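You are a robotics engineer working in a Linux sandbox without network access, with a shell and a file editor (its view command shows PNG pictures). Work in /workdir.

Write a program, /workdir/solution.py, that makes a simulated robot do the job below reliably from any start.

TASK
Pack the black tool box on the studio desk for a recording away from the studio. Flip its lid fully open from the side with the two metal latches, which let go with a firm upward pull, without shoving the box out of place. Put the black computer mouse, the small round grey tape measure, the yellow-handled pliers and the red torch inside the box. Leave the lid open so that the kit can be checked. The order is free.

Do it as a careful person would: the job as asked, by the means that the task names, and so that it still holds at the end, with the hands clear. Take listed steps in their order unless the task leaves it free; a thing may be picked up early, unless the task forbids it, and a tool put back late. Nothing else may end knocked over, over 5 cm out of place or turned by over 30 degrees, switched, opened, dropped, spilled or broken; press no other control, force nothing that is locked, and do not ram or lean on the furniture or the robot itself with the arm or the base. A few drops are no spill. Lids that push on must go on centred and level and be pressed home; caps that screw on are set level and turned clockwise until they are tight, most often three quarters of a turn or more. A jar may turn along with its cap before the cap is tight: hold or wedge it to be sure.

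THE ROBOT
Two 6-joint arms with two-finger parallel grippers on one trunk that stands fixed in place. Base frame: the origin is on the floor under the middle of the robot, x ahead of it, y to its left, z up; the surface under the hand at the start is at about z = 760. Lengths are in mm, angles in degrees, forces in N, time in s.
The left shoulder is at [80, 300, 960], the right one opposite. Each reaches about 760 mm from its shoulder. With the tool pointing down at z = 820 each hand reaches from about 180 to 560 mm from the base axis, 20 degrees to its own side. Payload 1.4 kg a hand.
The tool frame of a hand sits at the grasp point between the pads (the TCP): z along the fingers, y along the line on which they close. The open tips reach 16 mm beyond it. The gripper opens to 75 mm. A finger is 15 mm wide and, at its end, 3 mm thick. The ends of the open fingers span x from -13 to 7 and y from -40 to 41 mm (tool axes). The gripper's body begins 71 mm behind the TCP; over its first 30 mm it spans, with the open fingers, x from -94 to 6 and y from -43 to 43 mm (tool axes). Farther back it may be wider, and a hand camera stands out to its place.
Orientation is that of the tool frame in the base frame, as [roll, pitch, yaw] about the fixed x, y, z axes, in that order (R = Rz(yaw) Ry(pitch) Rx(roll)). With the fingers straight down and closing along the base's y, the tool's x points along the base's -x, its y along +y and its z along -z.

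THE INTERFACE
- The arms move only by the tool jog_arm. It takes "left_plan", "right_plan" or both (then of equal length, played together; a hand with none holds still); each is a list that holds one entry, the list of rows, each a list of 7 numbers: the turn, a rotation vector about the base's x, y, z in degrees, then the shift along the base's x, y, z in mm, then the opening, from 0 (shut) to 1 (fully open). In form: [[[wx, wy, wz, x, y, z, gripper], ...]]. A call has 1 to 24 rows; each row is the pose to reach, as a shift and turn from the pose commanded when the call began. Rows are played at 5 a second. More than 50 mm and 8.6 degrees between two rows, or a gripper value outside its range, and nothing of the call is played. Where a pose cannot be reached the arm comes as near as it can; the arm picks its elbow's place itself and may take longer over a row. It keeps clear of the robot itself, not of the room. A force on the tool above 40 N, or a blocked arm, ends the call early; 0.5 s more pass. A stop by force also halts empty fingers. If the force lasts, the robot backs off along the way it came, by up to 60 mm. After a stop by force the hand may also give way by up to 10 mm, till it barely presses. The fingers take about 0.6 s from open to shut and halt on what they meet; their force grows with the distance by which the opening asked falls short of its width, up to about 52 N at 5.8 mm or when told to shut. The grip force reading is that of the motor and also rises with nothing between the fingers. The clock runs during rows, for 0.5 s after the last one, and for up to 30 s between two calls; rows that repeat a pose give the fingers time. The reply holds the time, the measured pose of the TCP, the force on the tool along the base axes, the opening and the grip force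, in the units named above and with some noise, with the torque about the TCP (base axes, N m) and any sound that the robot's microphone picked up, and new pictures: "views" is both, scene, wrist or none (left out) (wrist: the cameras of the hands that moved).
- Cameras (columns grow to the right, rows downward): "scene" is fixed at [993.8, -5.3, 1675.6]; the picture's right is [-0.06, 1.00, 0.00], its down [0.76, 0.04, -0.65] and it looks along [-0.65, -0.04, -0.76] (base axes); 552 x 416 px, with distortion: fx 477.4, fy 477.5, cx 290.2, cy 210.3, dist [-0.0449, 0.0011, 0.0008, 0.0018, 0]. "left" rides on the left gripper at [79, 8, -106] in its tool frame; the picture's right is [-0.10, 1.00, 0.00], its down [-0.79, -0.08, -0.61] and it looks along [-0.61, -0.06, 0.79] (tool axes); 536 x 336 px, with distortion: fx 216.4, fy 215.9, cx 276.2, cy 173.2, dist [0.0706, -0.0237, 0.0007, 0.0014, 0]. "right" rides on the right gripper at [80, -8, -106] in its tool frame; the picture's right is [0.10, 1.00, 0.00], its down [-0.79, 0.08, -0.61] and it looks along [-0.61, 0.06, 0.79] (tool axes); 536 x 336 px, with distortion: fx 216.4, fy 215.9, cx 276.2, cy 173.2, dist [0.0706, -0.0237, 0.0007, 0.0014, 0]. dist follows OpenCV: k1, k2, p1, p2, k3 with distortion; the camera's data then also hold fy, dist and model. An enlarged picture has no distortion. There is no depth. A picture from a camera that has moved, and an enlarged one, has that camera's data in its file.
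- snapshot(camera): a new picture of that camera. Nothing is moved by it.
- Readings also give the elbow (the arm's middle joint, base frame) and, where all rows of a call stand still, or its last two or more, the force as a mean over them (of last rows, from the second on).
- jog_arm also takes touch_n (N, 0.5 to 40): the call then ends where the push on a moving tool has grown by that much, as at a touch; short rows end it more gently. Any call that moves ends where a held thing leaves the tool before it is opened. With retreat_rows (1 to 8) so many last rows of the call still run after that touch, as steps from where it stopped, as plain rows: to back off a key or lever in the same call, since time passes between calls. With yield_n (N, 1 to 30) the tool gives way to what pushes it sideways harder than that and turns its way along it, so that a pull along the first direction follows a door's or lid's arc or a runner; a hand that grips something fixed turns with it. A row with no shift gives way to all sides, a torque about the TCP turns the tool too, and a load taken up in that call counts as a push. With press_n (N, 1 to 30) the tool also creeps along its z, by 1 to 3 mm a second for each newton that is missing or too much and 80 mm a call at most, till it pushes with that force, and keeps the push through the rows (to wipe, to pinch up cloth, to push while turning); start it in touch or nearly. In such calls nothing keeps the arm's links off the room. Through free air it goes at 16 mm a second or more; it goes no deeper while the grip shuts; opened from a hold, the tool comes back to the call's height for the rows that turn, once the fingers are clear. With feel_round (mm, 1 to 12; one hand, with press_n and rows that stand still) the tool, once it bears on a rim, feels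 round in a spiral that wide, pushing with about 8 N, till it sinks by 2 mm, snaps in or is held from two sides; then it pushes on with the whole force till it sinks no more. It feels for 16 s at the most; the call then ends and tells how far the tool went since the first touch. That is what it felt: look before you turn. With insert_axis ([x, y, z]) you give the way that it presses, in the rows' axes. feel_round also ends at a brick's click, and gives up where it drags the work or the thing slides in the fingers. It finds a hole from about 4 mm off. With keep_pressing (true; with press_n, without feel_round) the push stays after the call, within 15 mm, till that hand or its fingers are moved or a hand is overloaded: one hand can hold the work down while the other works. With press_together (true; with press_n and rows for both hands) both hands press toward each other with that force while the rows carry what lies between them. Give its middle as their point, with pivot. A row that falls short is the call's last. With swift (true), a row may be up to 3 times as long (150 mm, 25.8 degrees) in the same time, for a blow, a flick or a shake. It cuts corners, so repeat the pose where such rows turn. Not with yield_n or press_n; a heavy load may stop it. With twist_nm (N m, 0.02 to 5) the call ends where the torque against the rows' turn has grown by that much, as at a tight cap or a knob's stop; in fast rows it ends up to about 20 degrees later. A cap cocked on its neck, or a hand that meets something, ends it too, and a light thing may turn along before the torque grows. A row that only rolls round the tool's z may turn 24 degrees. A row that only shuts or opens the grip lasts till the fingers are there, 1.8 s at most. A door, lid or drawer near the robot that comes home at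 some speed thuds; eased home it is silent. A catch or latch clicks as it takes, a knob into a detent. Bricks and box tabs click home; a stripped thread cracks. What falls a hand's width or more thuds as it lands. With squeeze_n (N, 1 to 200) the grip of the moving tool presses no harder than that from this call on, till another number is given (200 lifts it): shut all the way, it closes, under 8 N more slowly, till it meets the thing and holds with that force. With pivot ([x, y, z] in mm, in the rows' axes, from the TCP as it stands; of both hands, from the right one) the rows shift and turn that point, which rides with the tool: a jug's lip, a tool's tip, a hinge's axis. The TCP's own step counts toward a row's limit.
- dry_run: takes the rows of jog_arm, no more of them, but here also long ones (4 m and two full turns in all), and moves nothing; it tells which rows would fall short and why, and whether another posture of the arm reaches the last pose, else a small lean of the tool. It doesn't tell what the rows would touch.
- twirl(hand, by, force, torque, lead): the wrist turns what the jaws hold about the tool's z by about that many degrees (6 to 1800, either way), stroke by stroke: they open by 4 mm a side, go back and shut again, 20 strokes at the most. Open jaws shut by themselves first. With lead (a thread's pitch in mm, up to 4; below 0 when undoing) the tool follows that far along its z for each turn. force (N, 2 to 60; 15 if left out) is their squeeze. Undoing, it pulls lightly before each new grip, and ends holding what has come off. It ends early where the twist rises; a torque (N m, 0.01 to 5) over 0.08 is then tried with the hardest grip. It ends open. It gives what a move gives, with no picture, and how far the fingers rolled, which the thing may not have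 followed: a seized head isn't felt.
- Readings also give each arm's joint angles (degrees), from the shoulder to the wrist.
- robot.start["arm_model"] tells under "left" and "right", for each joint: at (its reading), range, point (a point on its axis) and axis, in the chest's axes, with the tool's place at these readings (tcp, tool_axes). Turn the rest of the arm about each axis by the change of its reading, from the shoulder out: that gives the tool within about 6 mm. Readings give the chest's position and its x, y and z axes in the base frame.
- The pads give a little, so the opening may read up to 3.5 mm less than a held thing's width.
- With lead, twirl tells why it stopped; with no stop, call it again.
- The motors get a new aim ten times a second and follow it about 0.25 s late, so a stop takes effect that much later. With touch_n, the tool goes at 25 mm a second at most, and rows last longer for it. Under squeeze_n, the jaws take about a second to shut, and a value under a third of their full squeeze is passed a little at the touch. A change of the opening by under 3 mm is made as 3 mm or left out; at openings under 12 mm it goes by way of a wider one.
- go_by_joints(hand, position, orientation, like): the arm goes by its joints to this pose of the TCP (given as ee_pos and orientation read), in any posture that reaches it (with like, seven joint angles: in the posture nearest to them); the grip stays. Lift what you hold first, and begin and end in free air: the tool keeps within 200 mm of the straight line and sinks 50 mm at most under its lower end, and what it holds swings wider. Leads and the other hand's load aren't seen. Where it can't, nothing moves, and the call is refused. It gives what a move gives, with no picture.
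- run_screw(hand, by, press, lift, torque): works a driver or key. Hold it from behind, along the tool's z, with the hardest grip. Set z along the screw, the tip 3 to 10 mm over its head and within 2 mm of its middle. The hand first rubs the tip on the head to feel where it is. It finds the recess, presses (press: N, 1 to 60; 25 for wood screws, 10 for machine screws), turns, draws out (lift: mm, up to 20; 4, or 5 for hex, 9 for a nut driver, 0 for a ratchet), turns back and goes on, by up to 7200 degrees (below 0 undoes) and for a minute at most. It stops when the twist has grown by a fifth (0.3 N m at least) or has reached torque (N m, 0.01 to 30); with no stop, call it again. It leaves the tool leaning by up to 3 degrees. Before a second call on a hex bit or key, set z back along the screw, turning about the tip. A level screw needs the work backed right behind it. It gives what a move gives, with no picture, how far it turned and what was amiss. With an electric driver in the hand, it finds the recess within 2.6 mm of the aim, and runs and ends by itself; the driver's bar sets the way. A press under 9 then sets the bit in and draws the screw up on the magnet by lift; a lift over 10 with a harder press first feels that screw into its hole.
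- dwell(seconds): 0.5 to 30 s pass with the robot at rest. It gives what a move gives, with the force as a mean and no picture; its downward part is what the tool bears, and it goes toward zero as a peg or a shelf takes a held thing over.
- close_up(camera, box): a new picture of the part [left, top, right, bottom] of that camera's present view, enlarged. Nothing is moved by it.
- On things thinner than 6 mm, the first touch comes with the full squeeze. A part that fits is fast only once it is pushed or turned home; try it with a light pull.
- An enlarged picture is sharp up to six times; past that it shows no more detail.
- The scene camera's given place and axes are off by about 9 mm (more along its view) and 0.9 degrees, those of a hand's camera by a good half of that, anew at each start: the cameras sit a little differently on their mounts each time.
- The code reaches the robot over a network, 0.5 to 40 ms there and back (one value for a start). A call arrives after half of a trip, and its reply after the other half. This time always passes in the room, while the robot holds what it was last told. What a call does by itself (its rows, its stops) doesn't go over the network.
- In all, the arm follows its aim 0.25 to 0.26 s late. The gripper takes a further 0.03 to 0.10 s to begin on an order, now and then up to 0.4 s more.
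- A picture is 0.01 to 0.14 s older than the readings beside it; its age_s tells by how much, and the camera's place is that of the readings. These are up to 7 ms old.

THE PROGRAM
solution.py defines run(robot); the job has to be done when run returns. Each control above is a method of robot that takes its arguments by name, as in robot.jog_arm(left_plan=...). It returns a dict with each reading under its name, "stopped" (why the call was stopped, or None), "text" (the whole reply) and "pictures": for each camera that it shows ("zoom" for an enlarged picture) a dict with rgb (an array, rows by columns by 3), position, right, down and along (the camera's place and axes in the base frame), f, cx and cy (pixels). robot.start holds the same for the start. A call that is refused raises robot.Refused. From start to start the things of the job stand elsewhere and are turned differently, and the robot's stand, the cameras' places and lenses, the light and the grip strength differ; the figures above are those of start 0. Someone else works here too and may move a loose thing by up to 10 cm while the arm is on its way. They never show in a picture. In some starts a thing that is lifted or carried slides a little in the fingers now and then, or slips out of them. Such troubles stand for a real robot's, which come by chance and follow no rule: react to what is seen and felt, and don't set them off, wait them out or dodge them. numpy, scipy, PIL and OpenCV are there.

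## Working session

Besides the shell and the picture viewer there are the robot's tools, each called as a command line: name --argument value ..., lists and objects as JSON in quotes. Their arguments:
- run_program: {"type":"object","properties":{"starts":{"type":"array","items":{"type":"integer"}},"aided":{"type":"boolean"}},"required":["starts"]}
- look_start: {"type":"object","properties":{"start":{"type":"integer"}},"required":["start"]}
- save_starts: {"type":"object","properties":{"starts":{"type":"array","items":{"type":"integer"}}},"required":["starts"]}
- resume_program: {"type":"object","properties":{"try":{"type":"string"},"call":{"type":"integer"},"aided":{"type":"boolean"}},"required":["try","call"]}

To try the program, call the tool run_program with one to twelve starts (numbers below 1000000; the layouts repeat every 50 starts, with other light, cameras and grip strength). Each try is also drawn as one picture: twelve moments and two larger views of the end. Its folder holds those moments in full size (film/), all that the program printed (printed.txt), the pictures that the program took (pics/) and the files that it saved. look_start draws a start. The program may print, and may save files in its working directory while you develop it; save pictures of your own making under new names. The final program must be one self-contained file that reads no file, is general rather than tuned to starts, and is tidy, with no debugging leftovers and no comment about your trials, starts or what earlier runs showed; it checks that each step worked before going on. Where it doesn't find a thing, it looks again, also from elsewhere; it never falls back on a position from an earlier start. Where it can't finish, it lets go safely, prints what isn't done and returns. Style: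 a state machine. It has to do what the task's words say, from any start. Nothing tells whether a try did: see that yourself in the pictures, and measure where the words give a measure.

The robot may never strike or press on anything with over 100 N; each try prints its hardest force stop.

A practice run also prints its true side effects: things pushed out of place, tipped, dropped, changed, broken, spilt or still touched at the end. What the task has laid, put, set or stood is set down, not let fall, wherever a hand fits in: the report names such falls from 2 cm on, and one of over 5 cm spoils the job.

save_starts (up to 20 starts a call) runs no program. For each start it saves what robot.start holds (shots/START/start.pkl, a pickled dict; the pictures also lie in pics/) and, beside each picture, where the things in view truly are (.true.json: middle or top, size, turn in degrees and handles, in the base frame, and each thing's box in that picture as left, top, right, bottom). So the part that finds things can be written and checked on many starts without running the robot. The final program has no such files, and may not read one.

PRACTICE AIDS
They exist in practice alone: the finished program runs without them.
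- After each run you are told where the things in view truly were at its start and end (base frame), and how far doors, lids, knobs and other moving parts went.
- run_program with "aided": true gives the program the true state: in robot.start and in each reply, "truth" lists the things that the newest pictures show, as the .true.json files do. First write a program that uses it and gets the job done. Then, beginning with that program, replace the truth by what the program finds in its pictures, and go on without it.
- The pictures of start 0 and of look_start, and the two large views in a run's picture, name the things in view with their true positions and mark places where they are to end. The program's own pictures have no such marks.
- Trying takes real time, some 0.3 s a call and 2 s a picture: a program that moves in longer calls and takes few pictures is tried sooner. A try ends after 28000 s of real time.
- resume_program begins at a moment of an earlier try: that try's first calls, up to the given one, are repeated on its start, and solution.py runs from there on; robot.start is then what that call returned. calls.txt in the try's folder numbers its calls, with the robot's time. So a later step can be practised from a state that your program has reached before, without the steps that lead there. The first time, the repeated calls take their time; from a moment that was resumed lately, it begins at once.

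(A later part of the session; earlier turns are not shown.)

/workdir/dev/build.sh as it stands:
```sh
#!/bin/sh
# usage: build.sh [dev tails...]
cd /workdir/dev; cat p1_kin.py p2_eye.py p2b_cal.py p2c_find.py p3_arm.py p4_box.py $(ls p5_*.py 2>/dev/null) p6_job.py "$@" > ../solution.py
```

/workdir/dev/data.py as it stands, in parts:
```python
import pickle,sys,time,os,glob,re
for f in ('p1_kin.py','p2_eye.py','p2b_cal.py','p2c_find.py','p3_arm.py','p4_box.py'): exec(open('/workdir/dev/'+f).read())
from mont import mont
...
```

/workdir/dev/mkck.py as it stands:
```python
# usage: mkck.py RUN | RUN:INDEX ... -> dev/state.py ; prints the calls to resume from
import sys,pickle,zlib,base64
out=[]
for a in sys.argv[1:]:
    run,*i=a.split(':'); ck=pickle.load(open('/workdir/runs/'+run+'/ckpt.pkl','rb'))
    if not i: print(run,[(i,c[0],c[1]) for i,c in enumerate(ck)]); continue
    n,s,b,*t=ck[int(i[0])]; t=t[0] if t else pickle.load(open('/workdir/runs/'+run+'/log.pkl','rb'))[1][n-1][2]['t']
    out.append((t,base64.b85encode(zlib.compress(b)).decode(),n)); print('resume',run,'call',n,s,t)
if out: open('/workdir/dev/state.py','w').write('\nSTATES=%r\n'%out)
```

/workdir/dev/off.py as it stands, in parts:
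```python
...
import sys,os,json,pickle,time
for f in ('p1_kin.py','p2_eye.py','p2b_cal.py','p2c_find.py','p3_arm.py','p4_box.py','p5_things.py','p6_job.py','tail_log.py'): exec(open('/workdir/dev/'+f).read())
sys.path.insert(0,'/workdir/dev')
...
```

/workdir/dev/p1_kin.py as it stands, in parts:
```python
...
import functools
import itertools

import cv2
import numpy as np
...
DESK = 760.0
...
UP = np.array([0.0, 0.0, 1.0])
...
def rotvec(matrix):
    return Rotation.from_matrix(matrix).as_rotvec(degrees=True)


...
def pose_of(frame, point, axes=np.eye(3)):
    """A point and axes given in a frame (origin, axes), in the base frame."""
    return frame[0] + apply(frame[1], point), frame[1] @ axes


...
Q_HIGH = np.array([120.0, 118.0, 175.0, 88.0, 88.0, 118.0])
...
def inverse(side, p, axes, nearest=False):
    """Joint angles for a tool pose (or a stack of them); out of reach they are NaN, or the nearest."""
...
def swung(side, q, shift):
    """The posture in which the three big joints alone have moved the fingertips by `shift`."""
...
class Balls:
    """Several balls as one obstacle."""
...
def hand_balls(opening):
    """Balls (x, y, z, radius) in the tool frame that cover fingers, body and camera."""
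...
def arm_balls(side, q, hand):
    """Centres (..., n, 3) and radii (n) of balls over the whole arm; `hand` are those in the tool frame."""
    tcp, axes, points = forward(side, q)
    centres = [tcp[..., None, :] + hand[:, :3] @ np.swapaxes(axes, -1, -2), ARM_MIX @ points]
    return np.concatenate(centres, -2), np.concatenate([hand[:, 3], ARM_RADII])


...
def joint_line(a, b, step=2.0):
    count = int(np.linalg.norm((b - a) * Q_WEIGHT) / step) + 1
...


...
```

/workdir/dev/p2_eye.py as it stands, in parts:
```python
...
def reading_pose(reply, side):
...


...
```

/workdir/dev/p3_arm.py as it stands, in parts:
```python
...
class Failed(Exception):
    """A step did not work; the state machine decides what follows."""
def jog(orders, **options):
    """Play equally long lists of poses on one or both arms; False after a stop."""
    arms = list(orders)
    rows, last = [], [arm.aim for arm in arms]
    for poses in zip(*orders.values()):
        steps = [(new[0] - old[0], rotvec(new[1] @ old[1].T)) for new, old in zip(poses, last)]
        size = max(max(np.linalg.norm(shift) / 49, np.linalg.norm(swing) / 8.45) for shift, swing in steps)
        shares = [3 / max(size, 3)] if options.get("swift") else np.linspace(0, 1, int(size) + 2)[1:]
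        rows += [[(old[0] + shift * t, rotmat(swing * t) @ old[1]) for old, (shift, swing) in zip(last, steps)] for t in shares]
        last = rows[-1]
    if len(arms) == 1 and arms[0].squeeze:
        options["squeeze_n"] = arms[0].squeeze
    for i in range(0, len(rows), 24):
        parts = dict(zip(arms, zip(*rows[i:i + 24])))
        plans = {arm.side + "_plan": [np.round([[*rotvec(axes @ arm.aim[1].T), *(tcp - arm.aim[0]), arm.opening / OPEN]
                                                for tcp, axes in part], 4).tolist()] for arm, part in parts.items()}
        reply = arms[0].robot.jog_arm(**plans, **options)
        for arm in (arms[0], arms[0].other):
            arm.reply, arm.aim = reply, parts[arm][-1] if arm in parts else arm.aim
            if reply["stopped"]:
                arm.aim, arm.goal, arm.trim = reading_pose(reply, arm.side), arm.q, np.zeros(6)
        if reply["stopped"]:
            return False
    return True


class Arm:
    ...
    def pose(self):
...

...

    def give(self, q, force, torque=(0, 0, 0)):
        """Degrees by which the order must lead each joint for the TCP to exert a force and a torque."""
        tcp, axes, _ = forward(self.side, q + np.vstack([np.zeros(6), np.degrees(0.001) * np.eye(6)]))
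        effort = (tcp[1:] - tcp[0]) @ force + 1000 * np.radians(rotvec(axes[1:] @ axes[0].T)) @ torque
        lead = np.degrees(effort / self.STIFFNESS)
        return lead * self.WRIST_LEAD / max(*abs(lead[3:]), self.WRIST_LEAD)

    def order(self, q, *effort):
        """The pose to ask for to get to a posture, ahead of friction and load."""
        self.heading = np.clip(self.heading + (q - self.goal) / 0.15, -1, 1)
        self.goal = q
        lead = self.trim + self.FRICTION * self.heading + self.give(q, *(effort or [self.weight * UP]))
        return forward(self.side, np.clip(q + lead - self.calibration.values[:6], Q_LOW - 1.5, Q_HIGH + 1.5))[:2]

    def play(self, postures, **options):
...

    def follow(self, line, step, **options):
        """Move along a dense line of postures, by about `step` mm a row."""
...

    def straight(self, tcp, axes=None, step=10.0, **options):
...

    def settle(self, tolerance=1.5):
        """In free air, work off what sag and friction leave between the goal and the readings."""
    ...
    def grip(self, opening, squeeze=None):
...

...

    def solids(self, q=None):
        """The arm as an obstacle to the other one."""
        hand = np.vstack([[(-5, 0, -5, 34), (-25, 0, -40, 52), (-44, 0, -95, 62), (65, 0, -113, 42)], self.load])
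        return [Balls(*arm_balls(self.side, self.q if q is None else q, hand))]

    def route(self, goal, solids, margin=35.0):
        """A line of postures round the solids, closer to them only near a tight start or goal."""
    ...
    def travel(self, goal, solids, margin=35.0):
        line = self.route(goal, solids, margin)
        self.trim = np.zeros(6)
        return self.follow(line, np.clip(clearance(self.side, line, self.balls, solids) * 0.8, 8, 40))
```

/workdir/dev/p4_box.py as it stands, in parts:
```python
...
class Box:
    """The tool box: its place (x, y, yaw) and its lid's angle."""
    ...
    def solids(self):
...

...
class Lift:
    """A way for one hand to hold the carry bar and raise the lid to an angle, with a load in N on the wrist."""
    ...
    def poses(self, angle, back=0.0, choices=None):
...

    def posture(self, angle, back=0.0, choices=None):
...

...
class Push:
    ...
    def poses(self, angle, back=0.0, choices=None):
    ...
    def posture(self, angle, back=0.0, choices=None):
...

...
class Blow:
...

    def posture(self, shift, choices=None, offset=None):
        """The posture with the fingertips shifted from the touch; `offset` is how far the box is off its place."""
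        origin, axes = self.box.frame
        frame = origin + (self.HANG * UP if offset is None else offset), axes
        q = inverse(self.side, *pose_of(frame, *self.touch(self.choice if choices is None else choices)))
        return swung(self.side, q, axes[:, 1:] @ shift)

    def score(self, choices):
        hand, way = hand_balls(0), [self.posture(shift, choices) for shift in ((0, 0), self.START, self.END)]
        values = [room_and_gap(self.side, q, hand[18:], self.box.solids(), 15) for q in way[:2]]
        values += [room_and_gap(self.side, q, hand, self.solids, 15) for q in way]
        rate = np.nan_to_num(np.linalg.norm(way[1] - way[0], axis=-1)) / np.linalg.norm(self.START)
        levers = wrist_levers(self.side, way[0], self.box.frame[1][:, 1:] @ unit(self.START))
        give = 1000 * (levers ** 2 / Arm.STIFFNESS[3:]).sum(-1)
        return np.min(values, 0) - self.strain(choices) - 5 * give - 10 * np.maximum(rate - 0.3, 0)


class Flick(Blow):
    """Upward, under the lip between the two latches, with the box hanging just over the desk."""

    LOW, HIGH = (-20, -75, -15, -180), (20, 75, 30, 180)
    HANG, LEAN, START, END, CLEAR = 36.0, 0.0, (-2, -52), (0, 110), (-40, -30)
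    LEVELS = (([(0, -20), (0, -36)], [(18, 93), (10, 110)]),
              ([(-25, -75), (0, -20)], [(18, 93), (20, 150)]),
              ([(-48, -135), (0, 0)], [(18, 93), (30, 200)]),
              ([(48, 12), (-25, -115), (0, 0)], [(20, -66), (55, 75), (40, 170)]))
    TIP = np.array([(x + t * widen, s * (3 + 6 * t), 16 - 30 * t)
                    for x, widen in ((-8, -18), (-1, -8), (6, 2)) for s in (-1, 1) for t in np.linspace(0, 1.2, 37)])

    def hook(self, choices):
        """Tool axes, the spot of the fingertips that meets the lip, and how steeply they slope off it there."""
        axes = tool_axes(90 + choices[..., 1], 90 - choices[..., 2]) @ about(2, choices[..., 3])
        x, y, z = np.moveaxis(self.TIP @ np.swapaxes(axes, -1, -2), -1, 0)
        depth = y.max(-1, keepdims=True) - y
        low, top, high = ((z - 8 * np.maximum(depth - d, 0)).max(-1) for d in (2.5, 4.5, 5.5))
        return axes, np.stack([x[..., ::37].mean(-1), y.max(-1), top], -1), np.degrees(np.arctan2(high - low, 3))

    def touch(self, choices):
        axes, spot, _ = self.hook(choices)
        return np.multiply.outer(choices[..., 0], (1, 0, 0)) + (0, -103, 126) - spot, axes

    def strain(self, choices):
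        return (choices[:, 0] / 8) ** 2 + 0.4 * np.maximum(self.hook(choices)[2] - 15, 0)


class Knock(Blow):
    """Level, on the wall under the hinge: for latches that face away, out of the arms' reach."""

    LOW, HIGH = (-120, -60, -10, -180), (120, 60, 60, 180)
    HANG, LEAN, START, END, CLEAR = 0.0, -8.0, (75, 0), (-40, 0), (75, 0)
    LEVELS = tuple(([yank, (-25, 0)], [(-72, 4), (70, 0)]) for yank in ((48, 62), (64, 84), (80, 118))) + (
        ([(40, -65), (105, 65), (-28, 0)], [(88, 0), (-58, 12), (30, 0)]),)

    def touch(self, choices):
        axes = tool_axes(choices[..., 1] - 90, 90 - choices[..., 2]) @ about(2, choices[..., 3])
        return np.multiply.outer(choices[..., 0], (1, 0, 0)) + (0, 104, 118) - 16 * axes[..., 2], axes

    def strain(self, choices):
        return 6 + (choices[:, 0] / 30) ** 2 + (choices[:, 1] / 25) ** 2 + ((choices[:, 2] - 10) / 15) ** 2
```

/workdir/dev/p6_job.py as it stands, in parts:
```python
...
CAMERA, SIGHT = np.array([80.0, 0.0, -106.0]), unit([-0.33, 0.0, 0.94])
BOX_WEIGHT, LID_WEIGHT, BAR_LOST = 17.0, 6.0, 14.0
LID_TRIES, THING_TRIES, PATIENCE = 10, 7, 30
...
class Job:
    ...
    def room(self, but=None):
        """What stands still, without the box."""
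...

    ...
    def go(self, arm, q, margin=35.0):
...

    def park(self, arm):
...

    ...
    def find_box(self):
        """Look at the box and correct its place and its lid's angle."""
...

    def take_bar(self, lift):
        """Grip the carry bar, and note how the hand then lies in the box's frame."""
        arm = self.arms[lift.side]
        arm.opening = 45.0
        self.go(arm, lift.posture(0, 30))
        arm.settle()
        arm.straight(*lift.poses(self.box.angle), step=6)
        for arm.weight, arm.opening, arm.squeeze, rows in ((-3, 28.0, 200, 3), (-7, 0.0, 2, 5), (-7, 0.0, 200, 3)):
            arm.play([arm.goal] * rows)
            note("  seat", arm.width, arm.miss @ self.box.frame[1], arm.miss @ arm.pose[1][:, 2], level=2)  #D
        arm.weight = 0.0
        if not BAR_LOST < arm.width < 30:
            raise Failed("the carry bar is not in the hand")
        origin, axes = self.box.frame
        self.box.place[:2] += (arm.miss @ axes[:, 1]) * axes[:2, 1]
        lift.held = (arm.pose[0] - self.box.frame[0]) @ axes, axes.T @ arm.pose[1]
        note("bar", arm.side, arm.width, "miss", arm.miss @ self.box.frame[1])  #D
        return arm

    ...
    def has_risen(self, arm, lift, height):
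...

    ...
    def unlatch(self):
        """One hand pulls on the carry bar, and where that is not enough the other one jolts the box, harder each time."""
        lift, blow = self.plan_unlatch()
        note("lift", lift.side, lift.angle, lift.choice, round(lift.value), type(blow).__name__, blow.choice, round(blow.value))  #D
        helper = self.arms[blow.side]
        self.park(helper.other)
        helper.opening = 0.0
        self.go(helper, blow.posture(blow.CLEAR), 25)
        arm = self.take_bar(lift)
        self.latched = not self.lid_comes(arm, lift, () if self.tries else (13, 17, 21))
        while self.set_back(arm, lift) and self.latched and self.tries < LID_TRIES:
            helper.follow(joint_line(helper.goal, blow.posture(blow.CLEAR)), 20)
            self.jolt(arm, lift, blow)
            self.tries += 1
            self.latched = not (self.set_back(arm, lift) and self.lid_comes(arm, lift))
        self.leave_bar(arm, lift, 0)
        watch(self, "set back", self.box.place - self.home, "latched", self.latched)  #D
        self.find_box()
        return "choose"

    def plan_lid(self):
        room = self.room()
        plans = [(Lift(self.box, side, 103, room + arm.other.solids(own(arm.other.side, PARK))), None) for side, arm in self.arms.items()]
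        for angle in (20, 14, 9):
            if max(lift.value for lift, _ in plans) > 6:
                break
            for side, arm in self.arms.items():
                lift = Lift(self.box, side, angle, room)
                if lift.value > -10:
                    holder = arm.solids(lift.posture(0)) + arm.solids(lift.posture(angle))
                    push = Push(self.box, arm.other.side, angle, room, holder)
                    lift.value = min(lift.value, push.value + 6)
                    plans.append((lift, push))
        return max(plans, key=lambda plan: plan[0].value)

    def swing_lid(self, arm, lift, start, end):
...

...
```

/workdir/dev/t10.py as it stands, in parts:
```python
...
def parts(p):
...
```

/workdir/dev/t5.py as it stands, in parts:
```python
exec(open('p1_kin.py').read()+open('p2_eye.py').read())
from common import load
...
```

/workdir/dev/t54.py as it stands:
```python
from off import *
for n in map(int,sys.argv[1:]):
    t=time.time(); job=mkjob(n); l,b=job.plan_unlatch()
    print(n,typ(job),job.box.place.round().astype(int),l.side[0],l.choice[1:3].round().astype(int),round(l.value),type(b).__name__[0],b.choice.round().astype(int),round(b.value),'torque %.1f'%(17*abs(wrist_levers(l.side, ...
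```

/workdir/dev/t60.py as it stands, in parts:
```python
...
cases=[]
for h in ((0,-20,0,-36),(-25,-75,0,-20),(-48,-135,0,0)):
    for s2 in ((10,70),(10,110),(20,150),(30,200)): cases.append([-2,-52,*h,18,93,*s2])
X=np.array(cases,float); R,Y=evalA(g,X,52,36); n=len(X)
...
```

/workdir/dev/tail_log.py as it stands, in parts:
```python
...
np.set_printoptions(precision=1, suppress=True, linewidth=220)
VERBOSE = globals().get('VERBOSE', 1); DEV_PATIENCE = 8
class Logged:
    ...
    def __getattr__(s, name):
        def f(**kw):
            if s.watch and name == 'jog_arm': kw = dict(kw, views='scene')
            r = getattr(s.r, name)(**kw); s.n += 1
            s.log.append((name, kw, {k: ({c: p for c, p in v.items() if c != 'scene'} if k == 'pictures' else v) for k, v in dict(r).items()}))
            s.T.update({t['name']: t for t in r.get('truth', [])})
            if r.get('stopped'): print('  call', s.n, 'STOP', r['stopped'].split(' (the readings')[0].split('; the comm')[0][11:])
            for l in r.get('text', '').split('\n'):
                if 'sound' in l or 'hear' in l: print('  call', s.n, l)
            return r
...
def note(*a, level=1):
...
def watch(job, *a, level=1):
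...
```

```bash
cd /workdir/dev; export OMP_NUM_THREADS=1 OPENBLAS_NUM_THREADS=1; sed -i 's/for s2 in ((10,70),(10,110),(20,150),(30,200))/for s2 in ((10,70),(0,30),(-20,0),(-30,60),(-60,60),(-60,20),(-90,60))/; s/for h in ((0,-20,0,-36),/for h in ((0,-20,0,-36),(0,-40,0,-20),/' t60.py; python3 t60.py 16
```

```text
[  0. -20.   0. -36.] [10. 70.] [2.57, 2.51, 2.57, 2.66] top 68.0 tp 0.29 y -66.0 2.0 -17.0 tilt 28.0 slip -0.0
[  0. -20.   0. -36.] [ 0. 30.] [2.54, 2.49, 2.54, 2.63] top 54.0 tp 0.29 y -54.0 2.0 -16.0 tilt 23.0 slip -0.0
[  0. -20.   0. -36.] [-20.   0.] [2.51, 2.47, 2.51, 2.6] top 49.0 tp 0.29 y -45.0 1.0 -14.0 tilt 18.0 slip -0.0
[  0. -20.   0. -36.] [-30.  60.] [2.55, 2.48, 2.55, 2.64] top 82.0 tp 0.29 y -37.0 1.0 -12.0 tilt 15.0 slip -0.0
[  0. -20.   0. -36.] [-60.  60.] [2.53, 2.44, 2.54, 2.63] top 83.0 tp 0.29 y -33.0 1.0 -11.0 tilt 14.0 slip -0.0
[  0. -20.   0. -36.] [-60.  20.] [2.51, 2.43, 2.51, 2.6] top 64.0 tp 0.29 y -33.0 1.0 -11.0 tilt 13.0 slip -0.0
[  0. -20.   0. -36.] [-90.  60.] [2.51, 2.41, 2.52, 2.58] top 84.0 tp 0.29 y -31.0 1.0 -10.0 tilt 13.0 slip -0.0
[  0. -40.   0. -20.] [10. 70.] [2.65, 2.35, 2.66, 2.64] top 86.0 tp 0.28 y -49.0 1.0 -9.0 tilt 20.0 slip -0.0
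[  0. -40.   0. -20.] [ 0. 30.] [2.62, 2.34, 2.64, 2.62] top 63.0 tp 0.28 y -47.0 1.0 -10.0 tilt 19.0 slip -0.0
[  0. -40.   0. -20.] [-20.   0.] [2.6, 2.32, 2.62, 2.59] top 55.0 tp 0.28 y -41.0 1.0 -11.0 tilt 16.0 slip -0.0
[  0. -40.   0. -20.] [-30.  60.] [2.63, 2.31, 2.64, 2.58] top 84.0 tp 0.28 y -38.0 1.0 -11.0 tilt 15.0 slip -0.0
[  0. -40.   0. -20.] [-60.  60.] [2.61, 2.28, 2.63, 2.54] top 84.0 tp 0.28 y -36.0 1.0 -10.0 tilt 14.0 slip -0.0
[  0. -40.   0. -20.] [-60.  20.] [2.59, 2.28, 2.61, 2.54] top 64.0 tp 0.28 y -36.0 1.0 -10.0 tilt 14.0 slip -0.0
[  0. -40.   0. -20.] [-90.  60.] [2.58, 2.26, 2.62, 2.51] top 84.0 tp 0.28 y -34.0 1.0 -10.0 tilt 14.0 slip -0.0
[-25. -75.   0. -20.] [10. 70.] [2.78, 2.68, 2.78, 2.85] top 63.0 tp 0.27 y -86.0 2.0 -14.0 tilt 34.0 slip -0.0
[-25. -75.   0. -20.] [ 0. 30.] [2.77, 2.67, 2.76, 2.83] top 45.0 tp 0.27 y -71.0 2.0 -10.0 tilt 27.0 slip -0.0
[-25. -75.   0. -20.] [-20.   0.] [2.76, 2.66, 2.75, 2.82] top 36.0 tp 0.27 y -63.0 2.0 -11.0 tilt 24.0 slip -0.0
[-25. -75.   0. -20.] [-30.  60.] [2.78, 2.68, 2.77, 2.84] top 76.0 tp 0.27 y -62.0 2.0 -11.0 tilt 22.0 slip -0.0
[-25. -75.   0. -20.] [-60.  60.] [2.77, 2.68, 2.77, 2.83] top 81.0 tp 0.27 y -50.0 2.0 -9.0 tilt 18.0 slip -0.0
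[-25. -75.   0. -20.] [-60.  20.] [2.76, 2.67, 2.76, 2.82] top 56.0 tp 0.27 y -51.0 2.0 -9.0 tilt 19.0 slip -0.0
[-25. -75.   0. -20.] [-90.  60.] [2.77, 2.67, 2.76, 2.83] top 83.0 tp 0.27 y -43.0 2.0 -8.0 tilt 16.0 slip -0.0
[ -48. -135.    0.    0.] [10. 70.] [2.91, 2.76, 2.89, 2.94] top 83.0 tp 0.26 y -28.0 3.0 0.0 tilt 13.0 slip -0.0
[ -48. -135.    0.    0.] [ 0. 30.] [2.9, 2.76, 2.89, 2.94] top 55.0 tp 0.26 y -26.0 2.0 -0.0 tilt 12.0 slip -0.0
[ -48. -135.    0.    0.] [-20.   0.] [2.9, 2.75, 2.88, 2.93] top 40.0 tp 0.26 y -24.0 2.0 -6.0 tilt 11.0 slip -0.0
[ -48. -135.    0.    0.] [-30.  60.] [2.91, 2.76, 2.89, 2.94] top 80.0 tp 0.26 y -23.0 2.0 -8.0 tilt 11.0 slip -0.0
[ -48. -135.    0.    0.] [-60.  60.] [2.9, 2.76, 2.89, 2.94] top 81.0 tp 0.26 y -21.0 2.0 -8.0 tilt 10.0 slip -0.0
[ -48. -135.    0.    0.] [-60.  20.] [2.9, 2.75, 2.89, 2.93] top 55.0 tp 0.26 y -21.0 2.0 -8.0 tilt 10.0 slip -0.0
[ -48. -135.    0.    0.] [-90.  60.] [2.9, 2.76, 2.89, 2.94] top 82.0 tp 0.26 y -21.0 2.0 -8.0 tilt 9.0 slip -0.0
```

```bash
cd /workdir/dev; cp p6_job.py p6_old3.bak; python3 - <<'EOF'
import re
def sub(f,a,b,n=1):
    s=open(f).read(); assert s.count(a)>=1,(f,a); open(f,'w').write(s.replace(a,b) if n==0 else s.replace(a,b,n))
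sub('p1_kin.py','import itertools\n','import itertools\nimport re\n')
sub('p3_arm.py','"""Play equally long lists of poses on one or both arms; False after a stop."""','"""Play equally long lists of poses on one or both arms; False after a stop or a row that fell short."""')
sub('p3_arm.py','''        for arm in (arms[0], arms[0].other):
            arm.reply, arm.aim = reply, parts[arm][-1] if arm in parts else arm.aim
            if reply["stopped"]:
                arm.aim, arm.goal, arm.trim = reading_pose(reply, arm.side), arm.q, np.zeros(6)
        if reply["stopped"]:
            return False
''','''        short = [int(row) for row in re.findall(r"out of reach.*?row (\\d+)", reply["text"])]
        for arm in (arms[0], arms[0].other):
            arm.reply = reply
            if reply["stopped"]:
                arm.anchor()
            elif arm in parts:
                arm.aim, arm.goal = parts[arm][min(short, default=0) - 1], arm.q if short else arm.goal
        if reply["stopped"] or short:
            return False
''')
sub('p3_arm.py','''    def give(self, q''','''    def anchor(self):
        """Take the readings for the commanded pose."""
        self.aim, self.goal, self.trim = reading_pose(self.reply, self.side), self.q, np.zeros(6)

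    def give(self, q''')
sub('p3_arm.py','Q_LOW - 1.5, Q_HIGH + 1.5))','Q_LOW, Q_HIGH))')
sub('p3_arm.py','''    def solids(self, q=None):
        """The arm as an obstacle to the other one."""''','''    def solids(self, q=None, margin=0.0):
        """The arm as an obstacle to the other one."""''')
sub('p3_arm.py','''        return [Balls(*arm_balls(self.side, self.q if q is None else q, hand))]''','''        centres, radii = arm_balls(self.side, self.q if q is None else q, hand)
        return [Balls(centres, radii + margin)]''')
sub('p3_arm.py','''        line = self.route(goal, solids, margin)
        self.trim = np.zeros(6)
''','''        tcp, axes = reading_pose(self.reply, self.side)
        if max(np.linalg.norm(tcp - self.aim[0]), 4 * np.linalg.norm(rotvec(axes @ self.aim[1].T))) > 15 + 8 * self.weight:
            note("  anchor", self.side, tcp - self.aim[0], rotvec(axes @ self.aim[1].T))  #D
            self.anchor()
        line = self.route(goal, solids, margin)
        self.trim = np.zeros(6)
''')
# blows
sub('p4_box.py','''        hand, way = hand_balls(0), [self.posture(shift, choices) for shift in ((0, 0), self.START, self.END)]
''','''        hand, way = hand_balls(0), [self.posture(shift, choices) for shift in ((0, 0), self.START, *self.PASSES)]
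''')
sub('p4_box.py','''    HANG, LEAN, START, END, CLEAR = 36.0, 0.0, (-2, -52), (0, 110), (-40, -30)
    LEVELS = (([(0, -20), (0, -36)], [(18, 93), (10, 110)]),
              ([(-25, -75), (0, -20)], [(18, 93), (20, 150)]),
              ([(-48, -135), (0, 0)], [(18, 93), (30, 200)]),
              ([(48, 12), (-25, -115), (0, 0)], [(20, -66), (55, 75), (40, 170)]))
''','''    HANG, LEAN, TUG, START, CLEAR = 36.0, 0.0, (15, 90), (-2, -52), (-42, -20)
    PASSES = (18, 95), (-42, 75), CLEAR
    LEVELS = tuple((tugs, [(18, 93), (-42, 75)]) for tugs in ([(0, -20), (0, -36)], [(-25, -75), (0, -20)], [(-48, -135), (0, 0)])) + (
        ([(48, 12), (-25, -115), (0, 0)], [(20, -66), (55, 75), (-30, 95)]),)
''')
sub('p4_box.py','''    HANG, LEAN, START, END, CLEAR = 0.0, -8.0, (75, 0), (-40, 0), (75, 0)
''','''    HANG, LEAN, TUG, START, CLEAR = 0.0, -8.0, (80, 118), (75, 0), (75, 0)
    PASSES = ((-50, 0),)
''')
s=open('p6_job.py').read()
a=s.index('    def take_bar(self, lift):'); b=s.index('    def plan_lid(self):')
s=s[:a]+'''    def take_bar(self, lift, press):
        """Grip the carry bar deep between the pads, and note how the hand then lies in the box's frame."""
        arm = self.arms[lift.side]
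        arm.opening = 45.0
        self.go(arm, lift.posture(0, 30))
        arm.settle()
        arm.straight(*lift.poses(self.box.angle), step=6)
        for arm.weight, arm.opening, arm.squeeze, rows in ((-3, 28.0, 200, 3), (-press, 0.0, 2, 5), (-press, 0.0, 200, 3)):
            arm.play([arm.goal] * rows)
        arm.weight = 0.0
        if not BAR_LOST < arm.width < 30:
            raise Failed("the carry bar is not in the hand")
        origin, axes = self.box.frame
        self.box.place[:2] += (arm.miss @ axes[:, 1]) * axes[:2, 1]
        lift.held = (arm.pose[0] - self.box.frame[0]) @ axes, axes.T @ arm.pose[1]
        note("bar", arm.side, arm.width, "miss", arm.miss @ self.box.frame[1])  #D
        return arm

    def leave_bar(self, arm, lift, angle):
        arm.grip(45)
        arm.weight, arm.trim = 0.0, np.zeros(6)
        arm.straight(*lift.poses(angle, 30))

    def move_bar(self, arm, lift, height):
        """Bring the bar over the box's own place, with the box hanging by `height` or sliding on the desk.

        False if the grip is lost, or if the bar comes up too easily for the whole box to hang from it.
        """
        tcp, axes = pose_of(Box(self.home).frame, *lift.held)
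        arm.weight, arm.trim = BOX_WEIGHT * (height > 0), np.zeros(6)
        aim = inverse(arm.side, tcp + (height or 3) * UP, axes, nearest=True)
        arm.follow(joint_line(arm.q, aim), 8)
        for _ in range(8):
            miss = arm.miss * (1, 1, height > 0)
            note("  move_bar", height, arm.miss @ self.box.frame[1], arm.width, level=3)  #D
            if arm.width < BAR_LOST or miss[2] > 12:
                return False
            if np.linalg.norm(miss) < (4 if height else 9):
                break
            arm.trim = np.clip(arm.trim + swung(arm.side, aim, -0.7 * miss) - aim, -8, 8)
            arm.play([aim] * 2)
        self.box.place = self.home + np.append((arm.pose[0] - tcp)[:2], rotvec(arm.pose[1] @ axes.T)[2])
        return True

    def set_back(self, arm, lift):
        """Lower the bar, draw the box back to its own place by it, and let the hand go slack; False if the grip is lost."""
        if arm.width < BAR_LOST or not self.move_bar(arm, lift, 0):
            return False
        arm.trim = np.zeros(6)
        arm.play([arm.q] * 2)
        return True

    def lid_comes(self, arm, lift):
        """Keep pulling on the bar, too weakly for the whole box; True if the lid comes up."""
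        rises = []
        for _ in range(7):
            arm.weight, arm.trim = LID_PULL, np.zeros(6)
            arm.play([arm.q] * 3)
            rises.append(arm.pose[0][2] - DESK - lift.held[0][2])
            if rises[-1] > LID_RISE or arm.width < BAR_LOST:
                break
        note("  rises", np.round(rises).astype(int), arm.width)  #D
        return rises[-1] > LID_RISE and arm.width > BAR_LOST

    def plan_unlatch(self):
        plans, plane = [], self.box.frame[1][:, 1:]
        for (side, arm), style in itertools.product(self.arms.items(), (Flick, Knock)):
            lift = max((Lift(self.box, side, angle, self.room(), style.LEAN, BOX_WEIGHT * (style.HANG > 0)) for angle in (18, 8)),
                       key=lambda lift: min(lift.value, 5) + 0.4 * lift.angle)
            if lift.value > -15:
                holder = [solid for tug in ((0, 0), style.TUG) for solid in arm.solids(swung(side, lift.posture(0), plane @ tug), 12)]
                plans.append((lift, style(self.box, arm.other.side, self.room() + holder)))
        if not plans:
            raise Failed("the carry bar is out of reach")
        return max(plans, key=lambda plan: min(plan[0].value, 0) + plan[0].value + plan[1].value)

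    def jolt(self, arm, lift, blow):
        """Both hands' brisk rows of the present level; they end with the box on the desk and the striking hand clear."""
        helper, plane = arm.other, self.box.frame[1][:, 1:]
        tugs, strokes = blow.LEVELS[min(self.tries, len(blow.LEVELS) - 1)]
        self.tries += 1
        if blow.HANG and not self.move_bar(arm, lift, blow.HANG):
            return
        height = blow.HANG and arm.pose[0][2] - DESK - lift.held[0][2]
        helper.follow(joint_line(helper.goal, blow.posture(blow.START, height=height)), 10)
        helper.settle()
        watch(self, "ready", height, arm.miss @ self.box.frame[1], helper.miss @ self.box.frame[1], level=2)  #D
        start = arm.goal
        rows = [arm.order(swung(arm.side, start, plane @ tug)) for tug in tugs]
        arm.weight, arm.trim = 2.0, np.zeros(6)
        rows.append(arm.order(swung(arm.side, start, (4 - blow.HANG) * UP)))
        jog({arm: rows, helper: [helper.order(blow.posture(shift, height=height)) for shift in (*strokes, blow.CLEAR)]}, swift=True)
        watch(self, "blow", self.tries - 1, "width", arm.width)  #D
        helper.follow(joint_line(helper.goal, blow.posture(blow.CLEAR)), 20)

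    def unlatch(self):
        """One hand pulls the carry bar up firmly. Where that only lifts the box, the other one jolts it, harder each time."""
        lift, blow = self.plan_unlatch()
        note("lift", lift.side, lift.angle, lift.choice, round(lift.value), type(blow).__name__, blow.choice, round(blow.value))  #D
        helper = self.arms[blow.side]
        self.park(helper.other)
        helper.opening = 0.0
        self.go(helper, blow.posture(blow.CLEAR), 25)
        arm = self.take_bar(lift, 7)
        if not self.tries:
            self.move_bar(arm, lift, 10)
            watch(self, "pulled", arm.miss @ self.box.frame[1], level=2)  #D
        while self.set_back(arm, lift) and self.latched and self.tries < LID_TRIES:
            self.latched = not self.lid_comes(arm, lift)
            if self.latched and self.set_back(arm, lift):
                self.jolt(arm, lift, blow)
        self.leave_bar(arm, lift, 0)
        watch(self, "set back", self.box.place - self.home, "latched", self.latched)  #D
        self.find_box()
        return "choose"

'''+s[b:]
s=s.replace('''        arm = self.take_bar(lift)
        arm.squeeze = 20
        first = min(lift.angle, 20)
        self.swing_lid(arm, lift, 2, first)
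        watch(self, "lifted", arm.width, arm.miss @ self.box.frame[1], round(arm.pose[0][2] - DESK - lift.held[0][2]))  #D
        if not self.has_risen(arm, lift, 0.8 * first):
            self.set_back(arm, lift)
            self.leave_bar(arm, lift, 0)
            self.latched = True
            raise Failed("the lid does not come up")
        self.swing_lid(arm, lift, first, lift.angle)
''','''        arm = self.take_bar(lift, 4)
        if not self.lid_comes(arm, lift):
            self.set_back(arm, lift)
            self.leave_bar(arm, lift, 0)
            self.latched = True
            raise Failed("the lid does not come up")
        arm.squeeze = 20
        self.swing_lid(arm, lift, min(lift.angle, 12), lift.angle)
        watch(self, "lifted", arm.width, arm.miss @ self.box.frame[1])  #D
''')
s=s.replace('BOX_WEIGHT, LID_WEIGHT, BAR_LOST = 17.0, 6.0, 14.0','BOX_WEIGHT, LID_WEIGHT, LID_PULL, LID_RISE, BAR_LOST = 17.0, 6.0, 14.0, 20.0, 14.0')
open('p6_job.py','w').write(s)
sub('p4_box.py','''    def posture(self, shift, choices=None, offset=None):
        """The posture with the fingertips shifted from the touch; `offset` is how far the box is off its place."""
        origin, axes = self.box.frame
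        frame = origin + (self.HANG * UP if offset is None else offset), axes
''','''    def posture(self, shift, choices=None, height=None):
        """The posture with the fingertips shifted from the touch, when the box hangs by `height`."""
        origin, axes = self.box.frame
        frame = origin + (self.HANG if height is None else height) * UP, axes
''')
sub('tail_log.py',"                if 'sound' in l or 'hear' in l: print('  call', s.n, l)","                if 'sound' in l or 'hear' in l or 'leant' in l: print('  call', s.n, l)\n                if 'out of reach' in l: print('  call', s.n, l[:5], 'SHORT', l[l.index('(row'):][:90])")
EOF
export OMP_NUM_THREADS=1 OPENBLAS_NUM_THREADS=1; (python3 t54.py 0 1 2 4 6 8 9 11 12 14 16 17 18 22 25 > /tmp/a.txt &  python3 t54.py 26 27 29 30 31 35 36 40 43 44 45 47 7 34 10 > /tmp/b.txt; wait); cat /tmp/a.txt /tmp/b.txt
```

```text
0 A [535  66 -74] l [36 -1] 14 F [  1 -30   3 -97] 11 torque 1.1 11s
1 A [560  10 -90] l [43  9] 7 F [ -1 -22   1 -94] 13 torque 1.5 11s
2 A [507 162 -91] l [-8  6] 15 F [  3  12   9 -80] 6 torque 1.1 7s
4 A [446  45 -93] l [23  6] 15 F [  0  18  16 -81] -1 torque 0.9 11s
6 A [485 133 -91] l [18  8] 15 F [  1  12  12 -80] -2 torque 0.8 11s
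8 A [526  21 -92] l [-15   8] 14 F [  2  -4   7 -91] 9 torque 1.2 11s
9 A [571 130 -85] l [-12  10] 14 F [  3  -6   1 -76] 7 torque 1.2 7s
11 A [ 450   67 -101] l [-9  9] 16 F [  0  20  16 -81] 3 torque 1.1 11s
12 A [521  64 -78] l [34  0] 14 F [  1 -14   8 -94] 8 torque 1.1 11s
14 A [582  35 -92] l [-15  17] 1 F [  1 -19  -1 -69] 10 torque 1.6 10s
16 A [522  53 -93] l [-11   9] 15 F [  1   1  10 -90] 6 torque 1.1 11s
17 A [596 125 -85] l [37 12] 8 F [ 10 -16  -3 -78] 9 torque 1.4 6s
18 A [511  96 -81] l [24  8] 15 F [ -2 -12   7 -94] 3 torque 1.1 11s
22 C [ 560  -16 -179] r [37  8] 12 F [  0   3   0 -93] 13 torque 1.4 11s
25 A [519  65 -95] l [-10  10] 15 F [  0   3   7 -89] 8 torque 1.1 12s
26 A [488 196 -81] l [-10   7] 16 F [  1   5  15 -87] 2 torque 1.2 7s
27 A [ 553  143 -103] l [ 5 14] 13 F [ -8  34   0 -83] -7 torque 1.0 7s
29 A [564  72 -92] l [-12  13] 12 F [  0  -5   2 -88] 10 torque 1.3 10s
30 C [532  49   3] l [25 -4] 17 F [ 0 -3  0 96] 13 torque 1.1 11s
31 A [537 126 -90] l [-7 10] 15 F [  0   6   6 -86] 7 torque 1.0 8s
35 A [630  76 -87] l [-17  22] -2 F [  4 -20  -2 -69] 9 torque 2.0 7s
36 A [575  55 -90] l [43 11] 8 F [  7 -17   1 -85] 11 torque 1.5 11s
40 A [510  60 -90] l [25  7] 14 F [  1  -2   7 -91] 2 torque 1.0 11s
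43 A [460 110 -90] l [-8  9] 16 F [  0  13  16 -83] 1 torque 1.0 11s
44 C [480  91  -3] l [13 -3] 18 F [  0   9   0 102] 13 torque 0.3 10s
45 A [510  60 -90] l [-12   8] 14 F [  0  -3   8 -90] 7 torque 1.1 11s
47 A [510  60 -90] l [-12   8] 15 F [ -1  -3   7 -79] 6 torque 1.1 12s
7 B [574  -3  89] r [ 23 -24] 16 K [  2 -10   8  92] 9 torque 2.1 9s
34 B [546 180  94] l [-1 -9] 18 K [  0   7   9 -74] 9 torque 0.9 9s
10 B [643  82  99] l [-17 -25] 16 K [  -2    9    8 -117] 9 torque 2.3 8s
```

```bash
cd /workdir/dev; python3 - <<'EOF'
def sub(f,a,b):
    s=open(f).read(); assert s.count(a)==1,(f,a); open(f,'w').write(s.replace(a,b))
sub('p6_job.py','''        while self.set_back(arm, lift) and self.latched and self.tries < LID_TRIES:
            self.latched = not self.lid_comes(arm, lift)
            if self.latched and self.set_back(arm, lift):
                self.jolt(arm, lift, blow)
''','''        while self.set_back(arm, lift):
            self.latched = not self.lid_comes(arm, lift)
            if not self.set_back(arm, lift) or not self.latched or self.tries >= LID_TRIES:
                break
            self.jolt(arm, lift, blow)
''')
sub('tail_log.py','DEV_PATIENCE = 8','DEV_PATIENCE = globals().get("DEV_PATIENCE", 4)')
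EOF
python3 mkck.py 032_start16:1 038_start7:6 038_start34:9 032_start19:1; echo "VERBOSE=2" >> state.py; ./build.sh state.py tail_log.py
```

```text
resume 032_start16 call 48 unlatch 85.2
resume 038_start7 call 48 unlatch 85.2
resume 038_start34 call 79 unlatch 156.4
resume 032_start19 call 48 unlatch 84.5
```

resume_program --try "032_start16" --call 48 --aided true

```text
start 16: the program ran to its end; ended at 1380 s after 554 calls; force stops 0; side effects: none; picture: runs/044_start16/film.png
truly, at the start (base frame, mm): tool box lid middle [521.0, 53.0, 927.0], turned to -0.0 degrees (shut 0.0, open 105.0); computer mouse middle [575.0, -288.0, 779.0], turned -112.0 degrees; tool box middle [522.0, 53.0, 821.0], turned -93.0 degrees; tape measure middle [283.0, 50.0, 793.0], turned 47.0 degrees; pliers middle [321.0, -333.0, 768.0], turned 122.0 degrees; torch middle [298.0, -154.0, 782.0], turned -164.0 degrees; tumbler middle [540.0, -460.0, 806.0], turned -90.0 degrees; notepad middle [430.0, 480.0, 764.0], turned -90.0 degrees; mug middle [570.0, -580.0, 807.0], turned -30.0 degrees; controller stop key middle [720.0, -302.0, 794.0], slid to -0.0 (shut 0.0, open 3.0); controller undo key middle [720.0, -336.0, 794.0], slid to -0.0 (shut 0.0, open 3.0); controller play key middle [720.0, -268.0, 794.0], slid to -0.0 (shut 0.0, open 3.0); controller bounce key middle [720.0, -370.0, 794.0], slid to -0.0 (shut 0.0, open 3.0); controller record key middle [720.0, -234.0, 794.0], slid to -0.0 (shut 0.0, open 3.0); controller arm key middle [720.0, -200.0, 794.0], slid to -0.0 (shut 0.0, open 3.0); water bottle middle [640.0, 440.0, 866.0], turned -90.0 degrees
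truly, at the end (base frame, mm): tool box lid middle [689.0, 47.0, 977.0], turned to 105.0 degrees (shut 0.0, open 105.0); computer mouse middle [575.0, -288.0, 779.0], turned -112.0 degrees; tool box middle [515.0, 43.0, 821.0], turned -89.0 degrees; tape measure middle [550.0, 70.0, 797.0], turned -120.0 degrees; pliers middle [512.0, 10.0, 772.0], turned 97.0 degrees; torch middle [492.0, 104.0, 793.0], turned -91.0 degrees; notepad middle [430.0, 480.0, 764.0], turned -90.0 degrees; lid middle [640.0, 440.0, 970.0], turned -90.0 degrees; tumbler middle [540.0, -460.0, 806.0], turned -90.0 degrees; water bottle middle [640.0, 440.0, 866.0], turned -90.0 degrees; mug middle [570.0, -580.0, 807.0], turned -30.0 degrees
truly, parts that move: tool box lid turns from 0 (shut) to 105 (open) degrees: -0 at the start, -0 to 105 on the way, 105 at the end; controller stop key slides from 0 (shut) to 3 (open) mm: -0 at the start, -0 to -0 on the way, -0 at the end; controller undo key slides from 0 (shut) to 3 (open) mm: -0 at the start, -0 to -0 on the way, -0 at the end; controller play key slides from 0 (shut) to 3 (open) mm: -0 at the start, -0 to -0 on the way, -0 at the end; controller bounce key slides from 0 (shut) to 3 (open) mm: -0 at the start, -0 to -0 on the way, -0 at the end; controller record key slides from 0 (shut) to 3 (open) mm: -0 at the start, -0 to -0 on the way, -0 at the end; controller arm key slides from 0 (shut) to 3 (open) mm: -0 at the start, -0 to -0 on the way, -0 at the end; interface monitor knob turns from 0 (shut) to 270 (open) degrees: 67.5 at the start, 67.5 to 67.5 on the way, 67.5 at the end
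1.1 -1.3 -0.1] 0.74 true z [ 2. 21.] tilt 1 [  9.2 -11.4  -0.2]
== 484 choose t 1089
torch Staging left [  0.7   7.4 -12.6 -22.   90.  279.1 -63.5 143.4] 5.77 fall 0.0
== 485 pick t 1089
  hover [-14.   -5.1  -1.5] 0.4 rival [-9.9 -3.8  1.2] 0.57 true z [ 0. 44.] tilt 0 [-15.7 -11.7  -1.6]
== 491 find t 1130
  spot 2 False torch [-27.8  -8.4  -2.3] 0.66 true z [ 0. 44.] tilt 0 [-1.9 -8.4 -0.9]
== 498 choose t 1144
mouse Packing left [  -0.1   -9.3   -2.5   -1.4   89.1  -86.3   31.5    1.9 -114.8   -9.3    4.8] 20.34 fall 1.55
== 499 pick t 1144
  hover [11.7 -3.1 -4. ] 0.21 rival [-93.  -43.6 255. ] 0.41 true z [ 0. 38.] tilt 0 [ -65.6 -121.4  -40.4]
== 505 find t 1166
  spot 2 False mouse [-72.5  83.7  65.5] 0.41 true z [ 0. 38.] tilt 0 [  18.6  151.8 -109.9]
== 511 choose t 1179
tape measure Packing left [  -0.4    4.7    0.9   -0.    89.8  -26.2   30.7    4.1 -117.7    4.8   10.3] 22.01 fall 1.28
== 512 pick t 1179
  hover [-1.  -0.2 -1.6] 0.34 rival [  0.   0. 180.] 0.34 true z [ 0. 67.] tilt 1 [ 3.1 -7.   1.2]
  down [-0.6  0.3 -1.9]
  grip 31.9 [-0.1  0.8 -0.9]
  up 31.9 true z [ 74. 146.] tilt 3 
== 524 put t 1215
  over 31.9 true z [128. 202.] tilt 10 
  set 31.9 [2.  0.5 8. ] true z [ 4. 78.] tilt 11 
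  left true z [ 4. 71.] tilt 1 [  1.7 -14.7  -2.4]
== 546 check t 1241
  spot 2 True tape measure [ -0.2   3.1 180.3] 0.45 true z [ 4. 71.] tilt 1 [  1.9 -17.8 177.3]
== 552 choose t 1250
torch Packing left [  0.1  -8.4  -5.3  -2.1  90.  -56.3 -21.9   1.3  91.7 -12.7  -5.7] 17.3 fall 10.79
== 553 pick t 1250
  hover [-0.9 -2.9  0.8] 0.62 rival [ 0.1 -0.3 -0.1] 0.62 true z [ 0. 44.] tilt 0 [-1.1 -5.5 -1.6]
  down [-0.3  0.9 -1.6]
  grip 29.3 [-0.   0.4  0. ]
  up 29.3 true z [ 79. 124.] tilt 1 
== 567 put t 1277
  over 28.8 true z [142. 193.] tilt 5 
  set 28.8 [0.3 1.7 2. ] true z [14. 69.] tilt 5 
  left true z [ 4. 63.] tilt 5 [ 4.1 -8.9 -2.6]
== 581 check t 1293
  spot 2 True torch [  2.    4.4 363. ] 0.6 true z [ 4. 63.] tilt 5 [  2.1 -13.3  -5.6]
== 587 choose t 1307
mouse Packing left None -inf fall False
== 588 choose t 1307
mouse Packing left None -inf fall False
== 589 choose t 1307
mouse Packing left None -inf fall False
== 590 choose t 1307
mouse Packing left None -inf fall False
== 591 choose t 1307
mouse Packing left None -inf fall False
== 592 choose t 1307
mouse Packing left None -inf fall False
== 593 choose t 1307
== 594 finish t 1307
box fit [ 3.5 -1.5  0.5] 100.93 0.38 0.16
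== 602 done t 1380
Not done: the mouse is not in the box.
```

```bash
cd /workdir; cut -c1-190 runs/044_start16/printed.txt | head -120
```

```text
== 48 unlatch t 85
lift left 18 [  0.5 -10.8   7.9  32.2  -1.1] 15 Flick [ -0.    1.   10.1 -89.8] 6
bar left 22.0 miss [-1.1 -0.9 -3.1]
59 pulled [ 0.5 -0.3 -1.1] | lid 0.1 z 1 4 box [-1. -2.] 0.0
  rises [6 6 6 6 6 6 6] 22.0
  call 72 STOP row 2 (left hand): the held thing left the tool
75 set back [-2.4  1.5 -0. ] latched True | lid -0.0 z 1 1 box [-2.1  1.9] -1.0
box fit [ 2.4  2.5 -0.7] 0.0 0.34 0.15
== 80 choose t 151
pliers Packing right [  0.3 -11.5   0.3  -2.4  90.   43.4 -13.6  20.6 -81.1 -11.5   6.1] 22.54 fall 2.03
== 81 choose t 151
torch Staging left [   0.3    7.2  -12.5  -22.    90.   305.   -55.3 -139.5] 6.48 fall 0.0
== 82 choose t 151
mouse Packing left [ -0.9 -12.   -2.6   1.7  89.7  94.9 -17.6   1.6  84.2 -12.   -2.9] 18.46 fall 0.06
== 83 choose t 151
tape measure Packing right [ -1.   -3.1   1.8   0.5  90.   52.2 -17.7  10.9 -75.7  -3.2  11.1] 23.07 fall 1.29
== 84 choose t 151
== 85 unlatch t 151
lift left 18 [  0.2 -10.7   8.8  32.5   0.9] 15 Flick [ -2.7   1.8   8.8 -89.8] 6
bar left 22.0 miss [-0.9  0.9 -3.5]
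  rises [6 6 6 6 6 6 6] 22.0
108 ready 33.28 [-1.7 -1.3 -2.2] [-0.2  0.1  0.5] | lid 0.1 z 25 29 box [-3.9 -4.1] 0.0
110 blow 1 width 18.9 | lid 28.3 z 1 101 box [  0.8 -24. ] 2.0
  rises [68] 13.2
122 set back [8.2 0.  1. ] latched True | lid 2.4 z 1 9 box [  3.3 -33. ] 3.0
box fit [19.7 25.   2.7] 81.06 0.27 0.21
box fit [-44.1  -2.2   2.3] 4.0 0.43 0.22
== 131 choose t 299
== 132 unlatch t 299
lift left 18 [  0.8 -13.4   6.6  25.5  -6.9] 15 Flick [ -0.1   4.6  15.3 -86.6] 2
bar left 22.2 miss [-3.  -0.6 -6.8]
  rises [7 7 7 8 8 8 8] 22.0
  call 159 STOP row 10 (left hand): the held thing left the tool
162 set back [-6.8 -0.4  0.2] latched True | lid 2.4 z 1 9 box [  8.3 -55.8] 4.0
box fit [-13.5  -4.9   2.1] 90.28 0.27 0.25
box fit [-48.8  -8.    3.6] 3.09 0.51 0.19
== 176 choose t 414
== 177 unlatch t 414
lift right 18 [ 0.2 32.9  2.8 31.   2.3] 13 Flick [-0.6 -5.4 16.6 86.8] 1
bar right 22.0 miss [ 2.2 -3.2 -2.1]
  rises [ 7 12 15 13 15 16 20] 22.0
209 set back [-31.7 -16.3  -1.7] latched False | lid 2.4 z 1 9 box [ 13.9 -33.3] -1.0
box fit [-1.9  4.6 -0.3] 2.49 0.4 0.12
== 214 choose t 500
== 215 open_lid t 500
lift left 20 [  0.5 -19.4   9.8  28.    0.1] 15 (array([ 25.4,  17. ,  -0.9,   3.4,  -6.9,  22.9, -90.2]), 22)
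bar left 22.2 miss [-0.5 -0.4 -3.3]
  rises [ 6 10 12 13 14 14 15] 22.2
open_lid: the lid does not come up
== 242 recover t 566
box fit [-3.2 -5.5 -0.1] 1.45 0.38 0.14
== 251 choose t 583
== 252 unlatch t 583
lift right 18 [ 0.5 41.9  2.5 31.3 15. ] 8 Flick [-1.3 13.8  8.4 93.8] 8
bar right 22.0 miss [ 2.9 -1.7  1.1]
  rises [ 8 14 19 18 17 18 19] 22.0
289 ready 26.34 [ 0.7 -1.9 -1.3] [ 0.5 -0.8 -0.8] | lid 8.8 z 17 32 box [  9.8 -14.5] -1.0
291 blow 3 width 18.7 | lid 31.7 z 1 112 box [  8.6 -28.6] -2.0
  call 299 STOP row 5 (right hand): the held thing left the tool
  rises [132] 0.0
302 set back [4.3 3.4 0.6] latched True | lid 2.4 z 1 9 box [ -3.4 -38.1] -1.0
box fit [-23.2  -2.5  -4. ] 1.68 0.27 0.1
box fit [-41.3  -1.   -2.3] 2.49 0.51 0.17
== 312 choose t 702
== 313 unlatch t 702
lift left 18 [  0.2 -10.6   7.3  27.9  -2.5] 16 Flick [  1.8   4.9  15.6 -86.6] 2
bar left 22.2 miss [-2.4 -1.4 -4.3]
  call 329 STOP row 4 (left hand): the held thing left the tool
  rises [61] 0.0
332 set back [-6.6 -1.1 -1. ] latched True | lid 2.4 z 1 9 box [  1.5 -11.9] -1.0
box fit [-4.4 -2.2 -0.2] 0.93 0.38 0.19
== 337 choose t 764
== 338 unlatch t 764
lift left 18 [  0.7 -10.6   7.8  31.4   0.2] 15 Flick [  1.3  11.4   8.3 -82.6] 6
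bar left 22.2 miss [-3.1 -0.2 -1.1]
  rises [7 8 8 8 8 8 8] 22.2
  call 360 STOP row 1 (left hand): the held thing left the tool
363 set back [-8.  -0.9 -0.7] latched True | lid 2.9 z 1 11 box [  2.5 -64. ] 1.0
box fit [-14.4  -3.2   0.6] 81.63 0.23 0.21
box fit [-61.3  -8.6   4.4] 3.15 0.49 0.19
== 374 choose t 850
== 375 unlatch t 850
lift left 18 [-0.6 23.2  5.9 22.6 -1.7] 16 Flick [ -1.   13.4  14.7 -82.5] -1
bar left 22.0 miss [-1.2 -2.2 -3.6]
  rises [-2 66] 14.1
  call 401 STOP row 9 (left hand): the held thing left the tool
404 set back [12.6 -4.5  1.1] latched False | lid 2.4 z 1 9 box [11.   2.1] 3.0
  anchor left [12.5 -8.4 12.3] [-2.1 -4.4 -0.8]
box fit [-9.9 -8.2  1.6] 1.06 0.39 0.18
== 410 choose t 936
== 411 open_lid t 936
lift left 20 [  0.1 -16.3   7.4  33.4  -2.3] 14 (array([  4.7,   4.2,   0.4,   2.2,  -7.1,  22.9, -89.5]), 22)
  anchor left [-19.2  11.7  -9.7] [-4.4  3.5 -1.5]
bar left 22.2 miss [-2.1 -0.3 -0.6]
  rises [ 8 14 23] 22.2
427 lifted 18.9 [-4.2  7.3  9.6] | lid 27.7 z 1 99 box [ 9.9 -6.2] 4.0
430 under [-1.2  0.1  4. ] | lid 27.8 z 1 99 box [ 9.9 -6.2] 4.0
434 left | lid 21.8 z 1 79 box [ 8.9 -6.2] 4.0
437 pushed [ 1.2 -5.1 23.3] | lid 105.0 z 1 199 box [ 9.9 -7.2] 4.0
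  call 438 the right forearm leant on something, up to 4 N
box fit [-12.    5.4   0.8] 105.04 0.37 0.21
446 end | lid 105.0 z 1 199 box [ 9.7 -7.4] 4.0
== 447 choose t 1029
pliers Packing right [  0.3 -10.6   0.3  -1.2  90.   39.4 -12.7   2.6 -82.5 -10.6   3.9] 22.8 fall 1.24
== 448 pick t 1029
  hover [-2.1 -0.2 -0. ] 0.68 rival [ 0.   0.1 -0.1] 0.68 true z [-2. 17.] tilt 1 [ 0.7 -1.5 -1.3]
  down [-2.2  0.5  0.6]
  grip 50.8 [-2.2 -0.   3.4]
  up 50.8 true z [ 84. 104.] tilt 1 
== 461 put t 1059
  over 49.5 true z [135. 155.] tilt 4 
  set 49.5 [ 1.2 -0.8  3.7] true z [ 3. 25.] tilt 5 
  left true z [ 2. 21.] tilt 1 [ 10.4 -12.7  -0.4]
== 478 check t 1079
  spot 2 True pliers [ 1.1 -1.3 -0.1] 0.74 true z [ 2. 21.] tilt 1 [  9.2 -11.4  -0.2]
== 484 choose t 1089
torch Staging left [  0.7   7.4 -12.6 -22.   90.  279.1 -63.5 143.4] 5.77 fall 0.0
== 485 pick t 1089
  hover [-14.   -5.1  -1.5] 0.4 rival [-9.9 -3.8  1.2] 0.57 true z [ 0. 44.] tilt 0 [-15.7 -11.7  -1.6]
== 491 find t 1130
```

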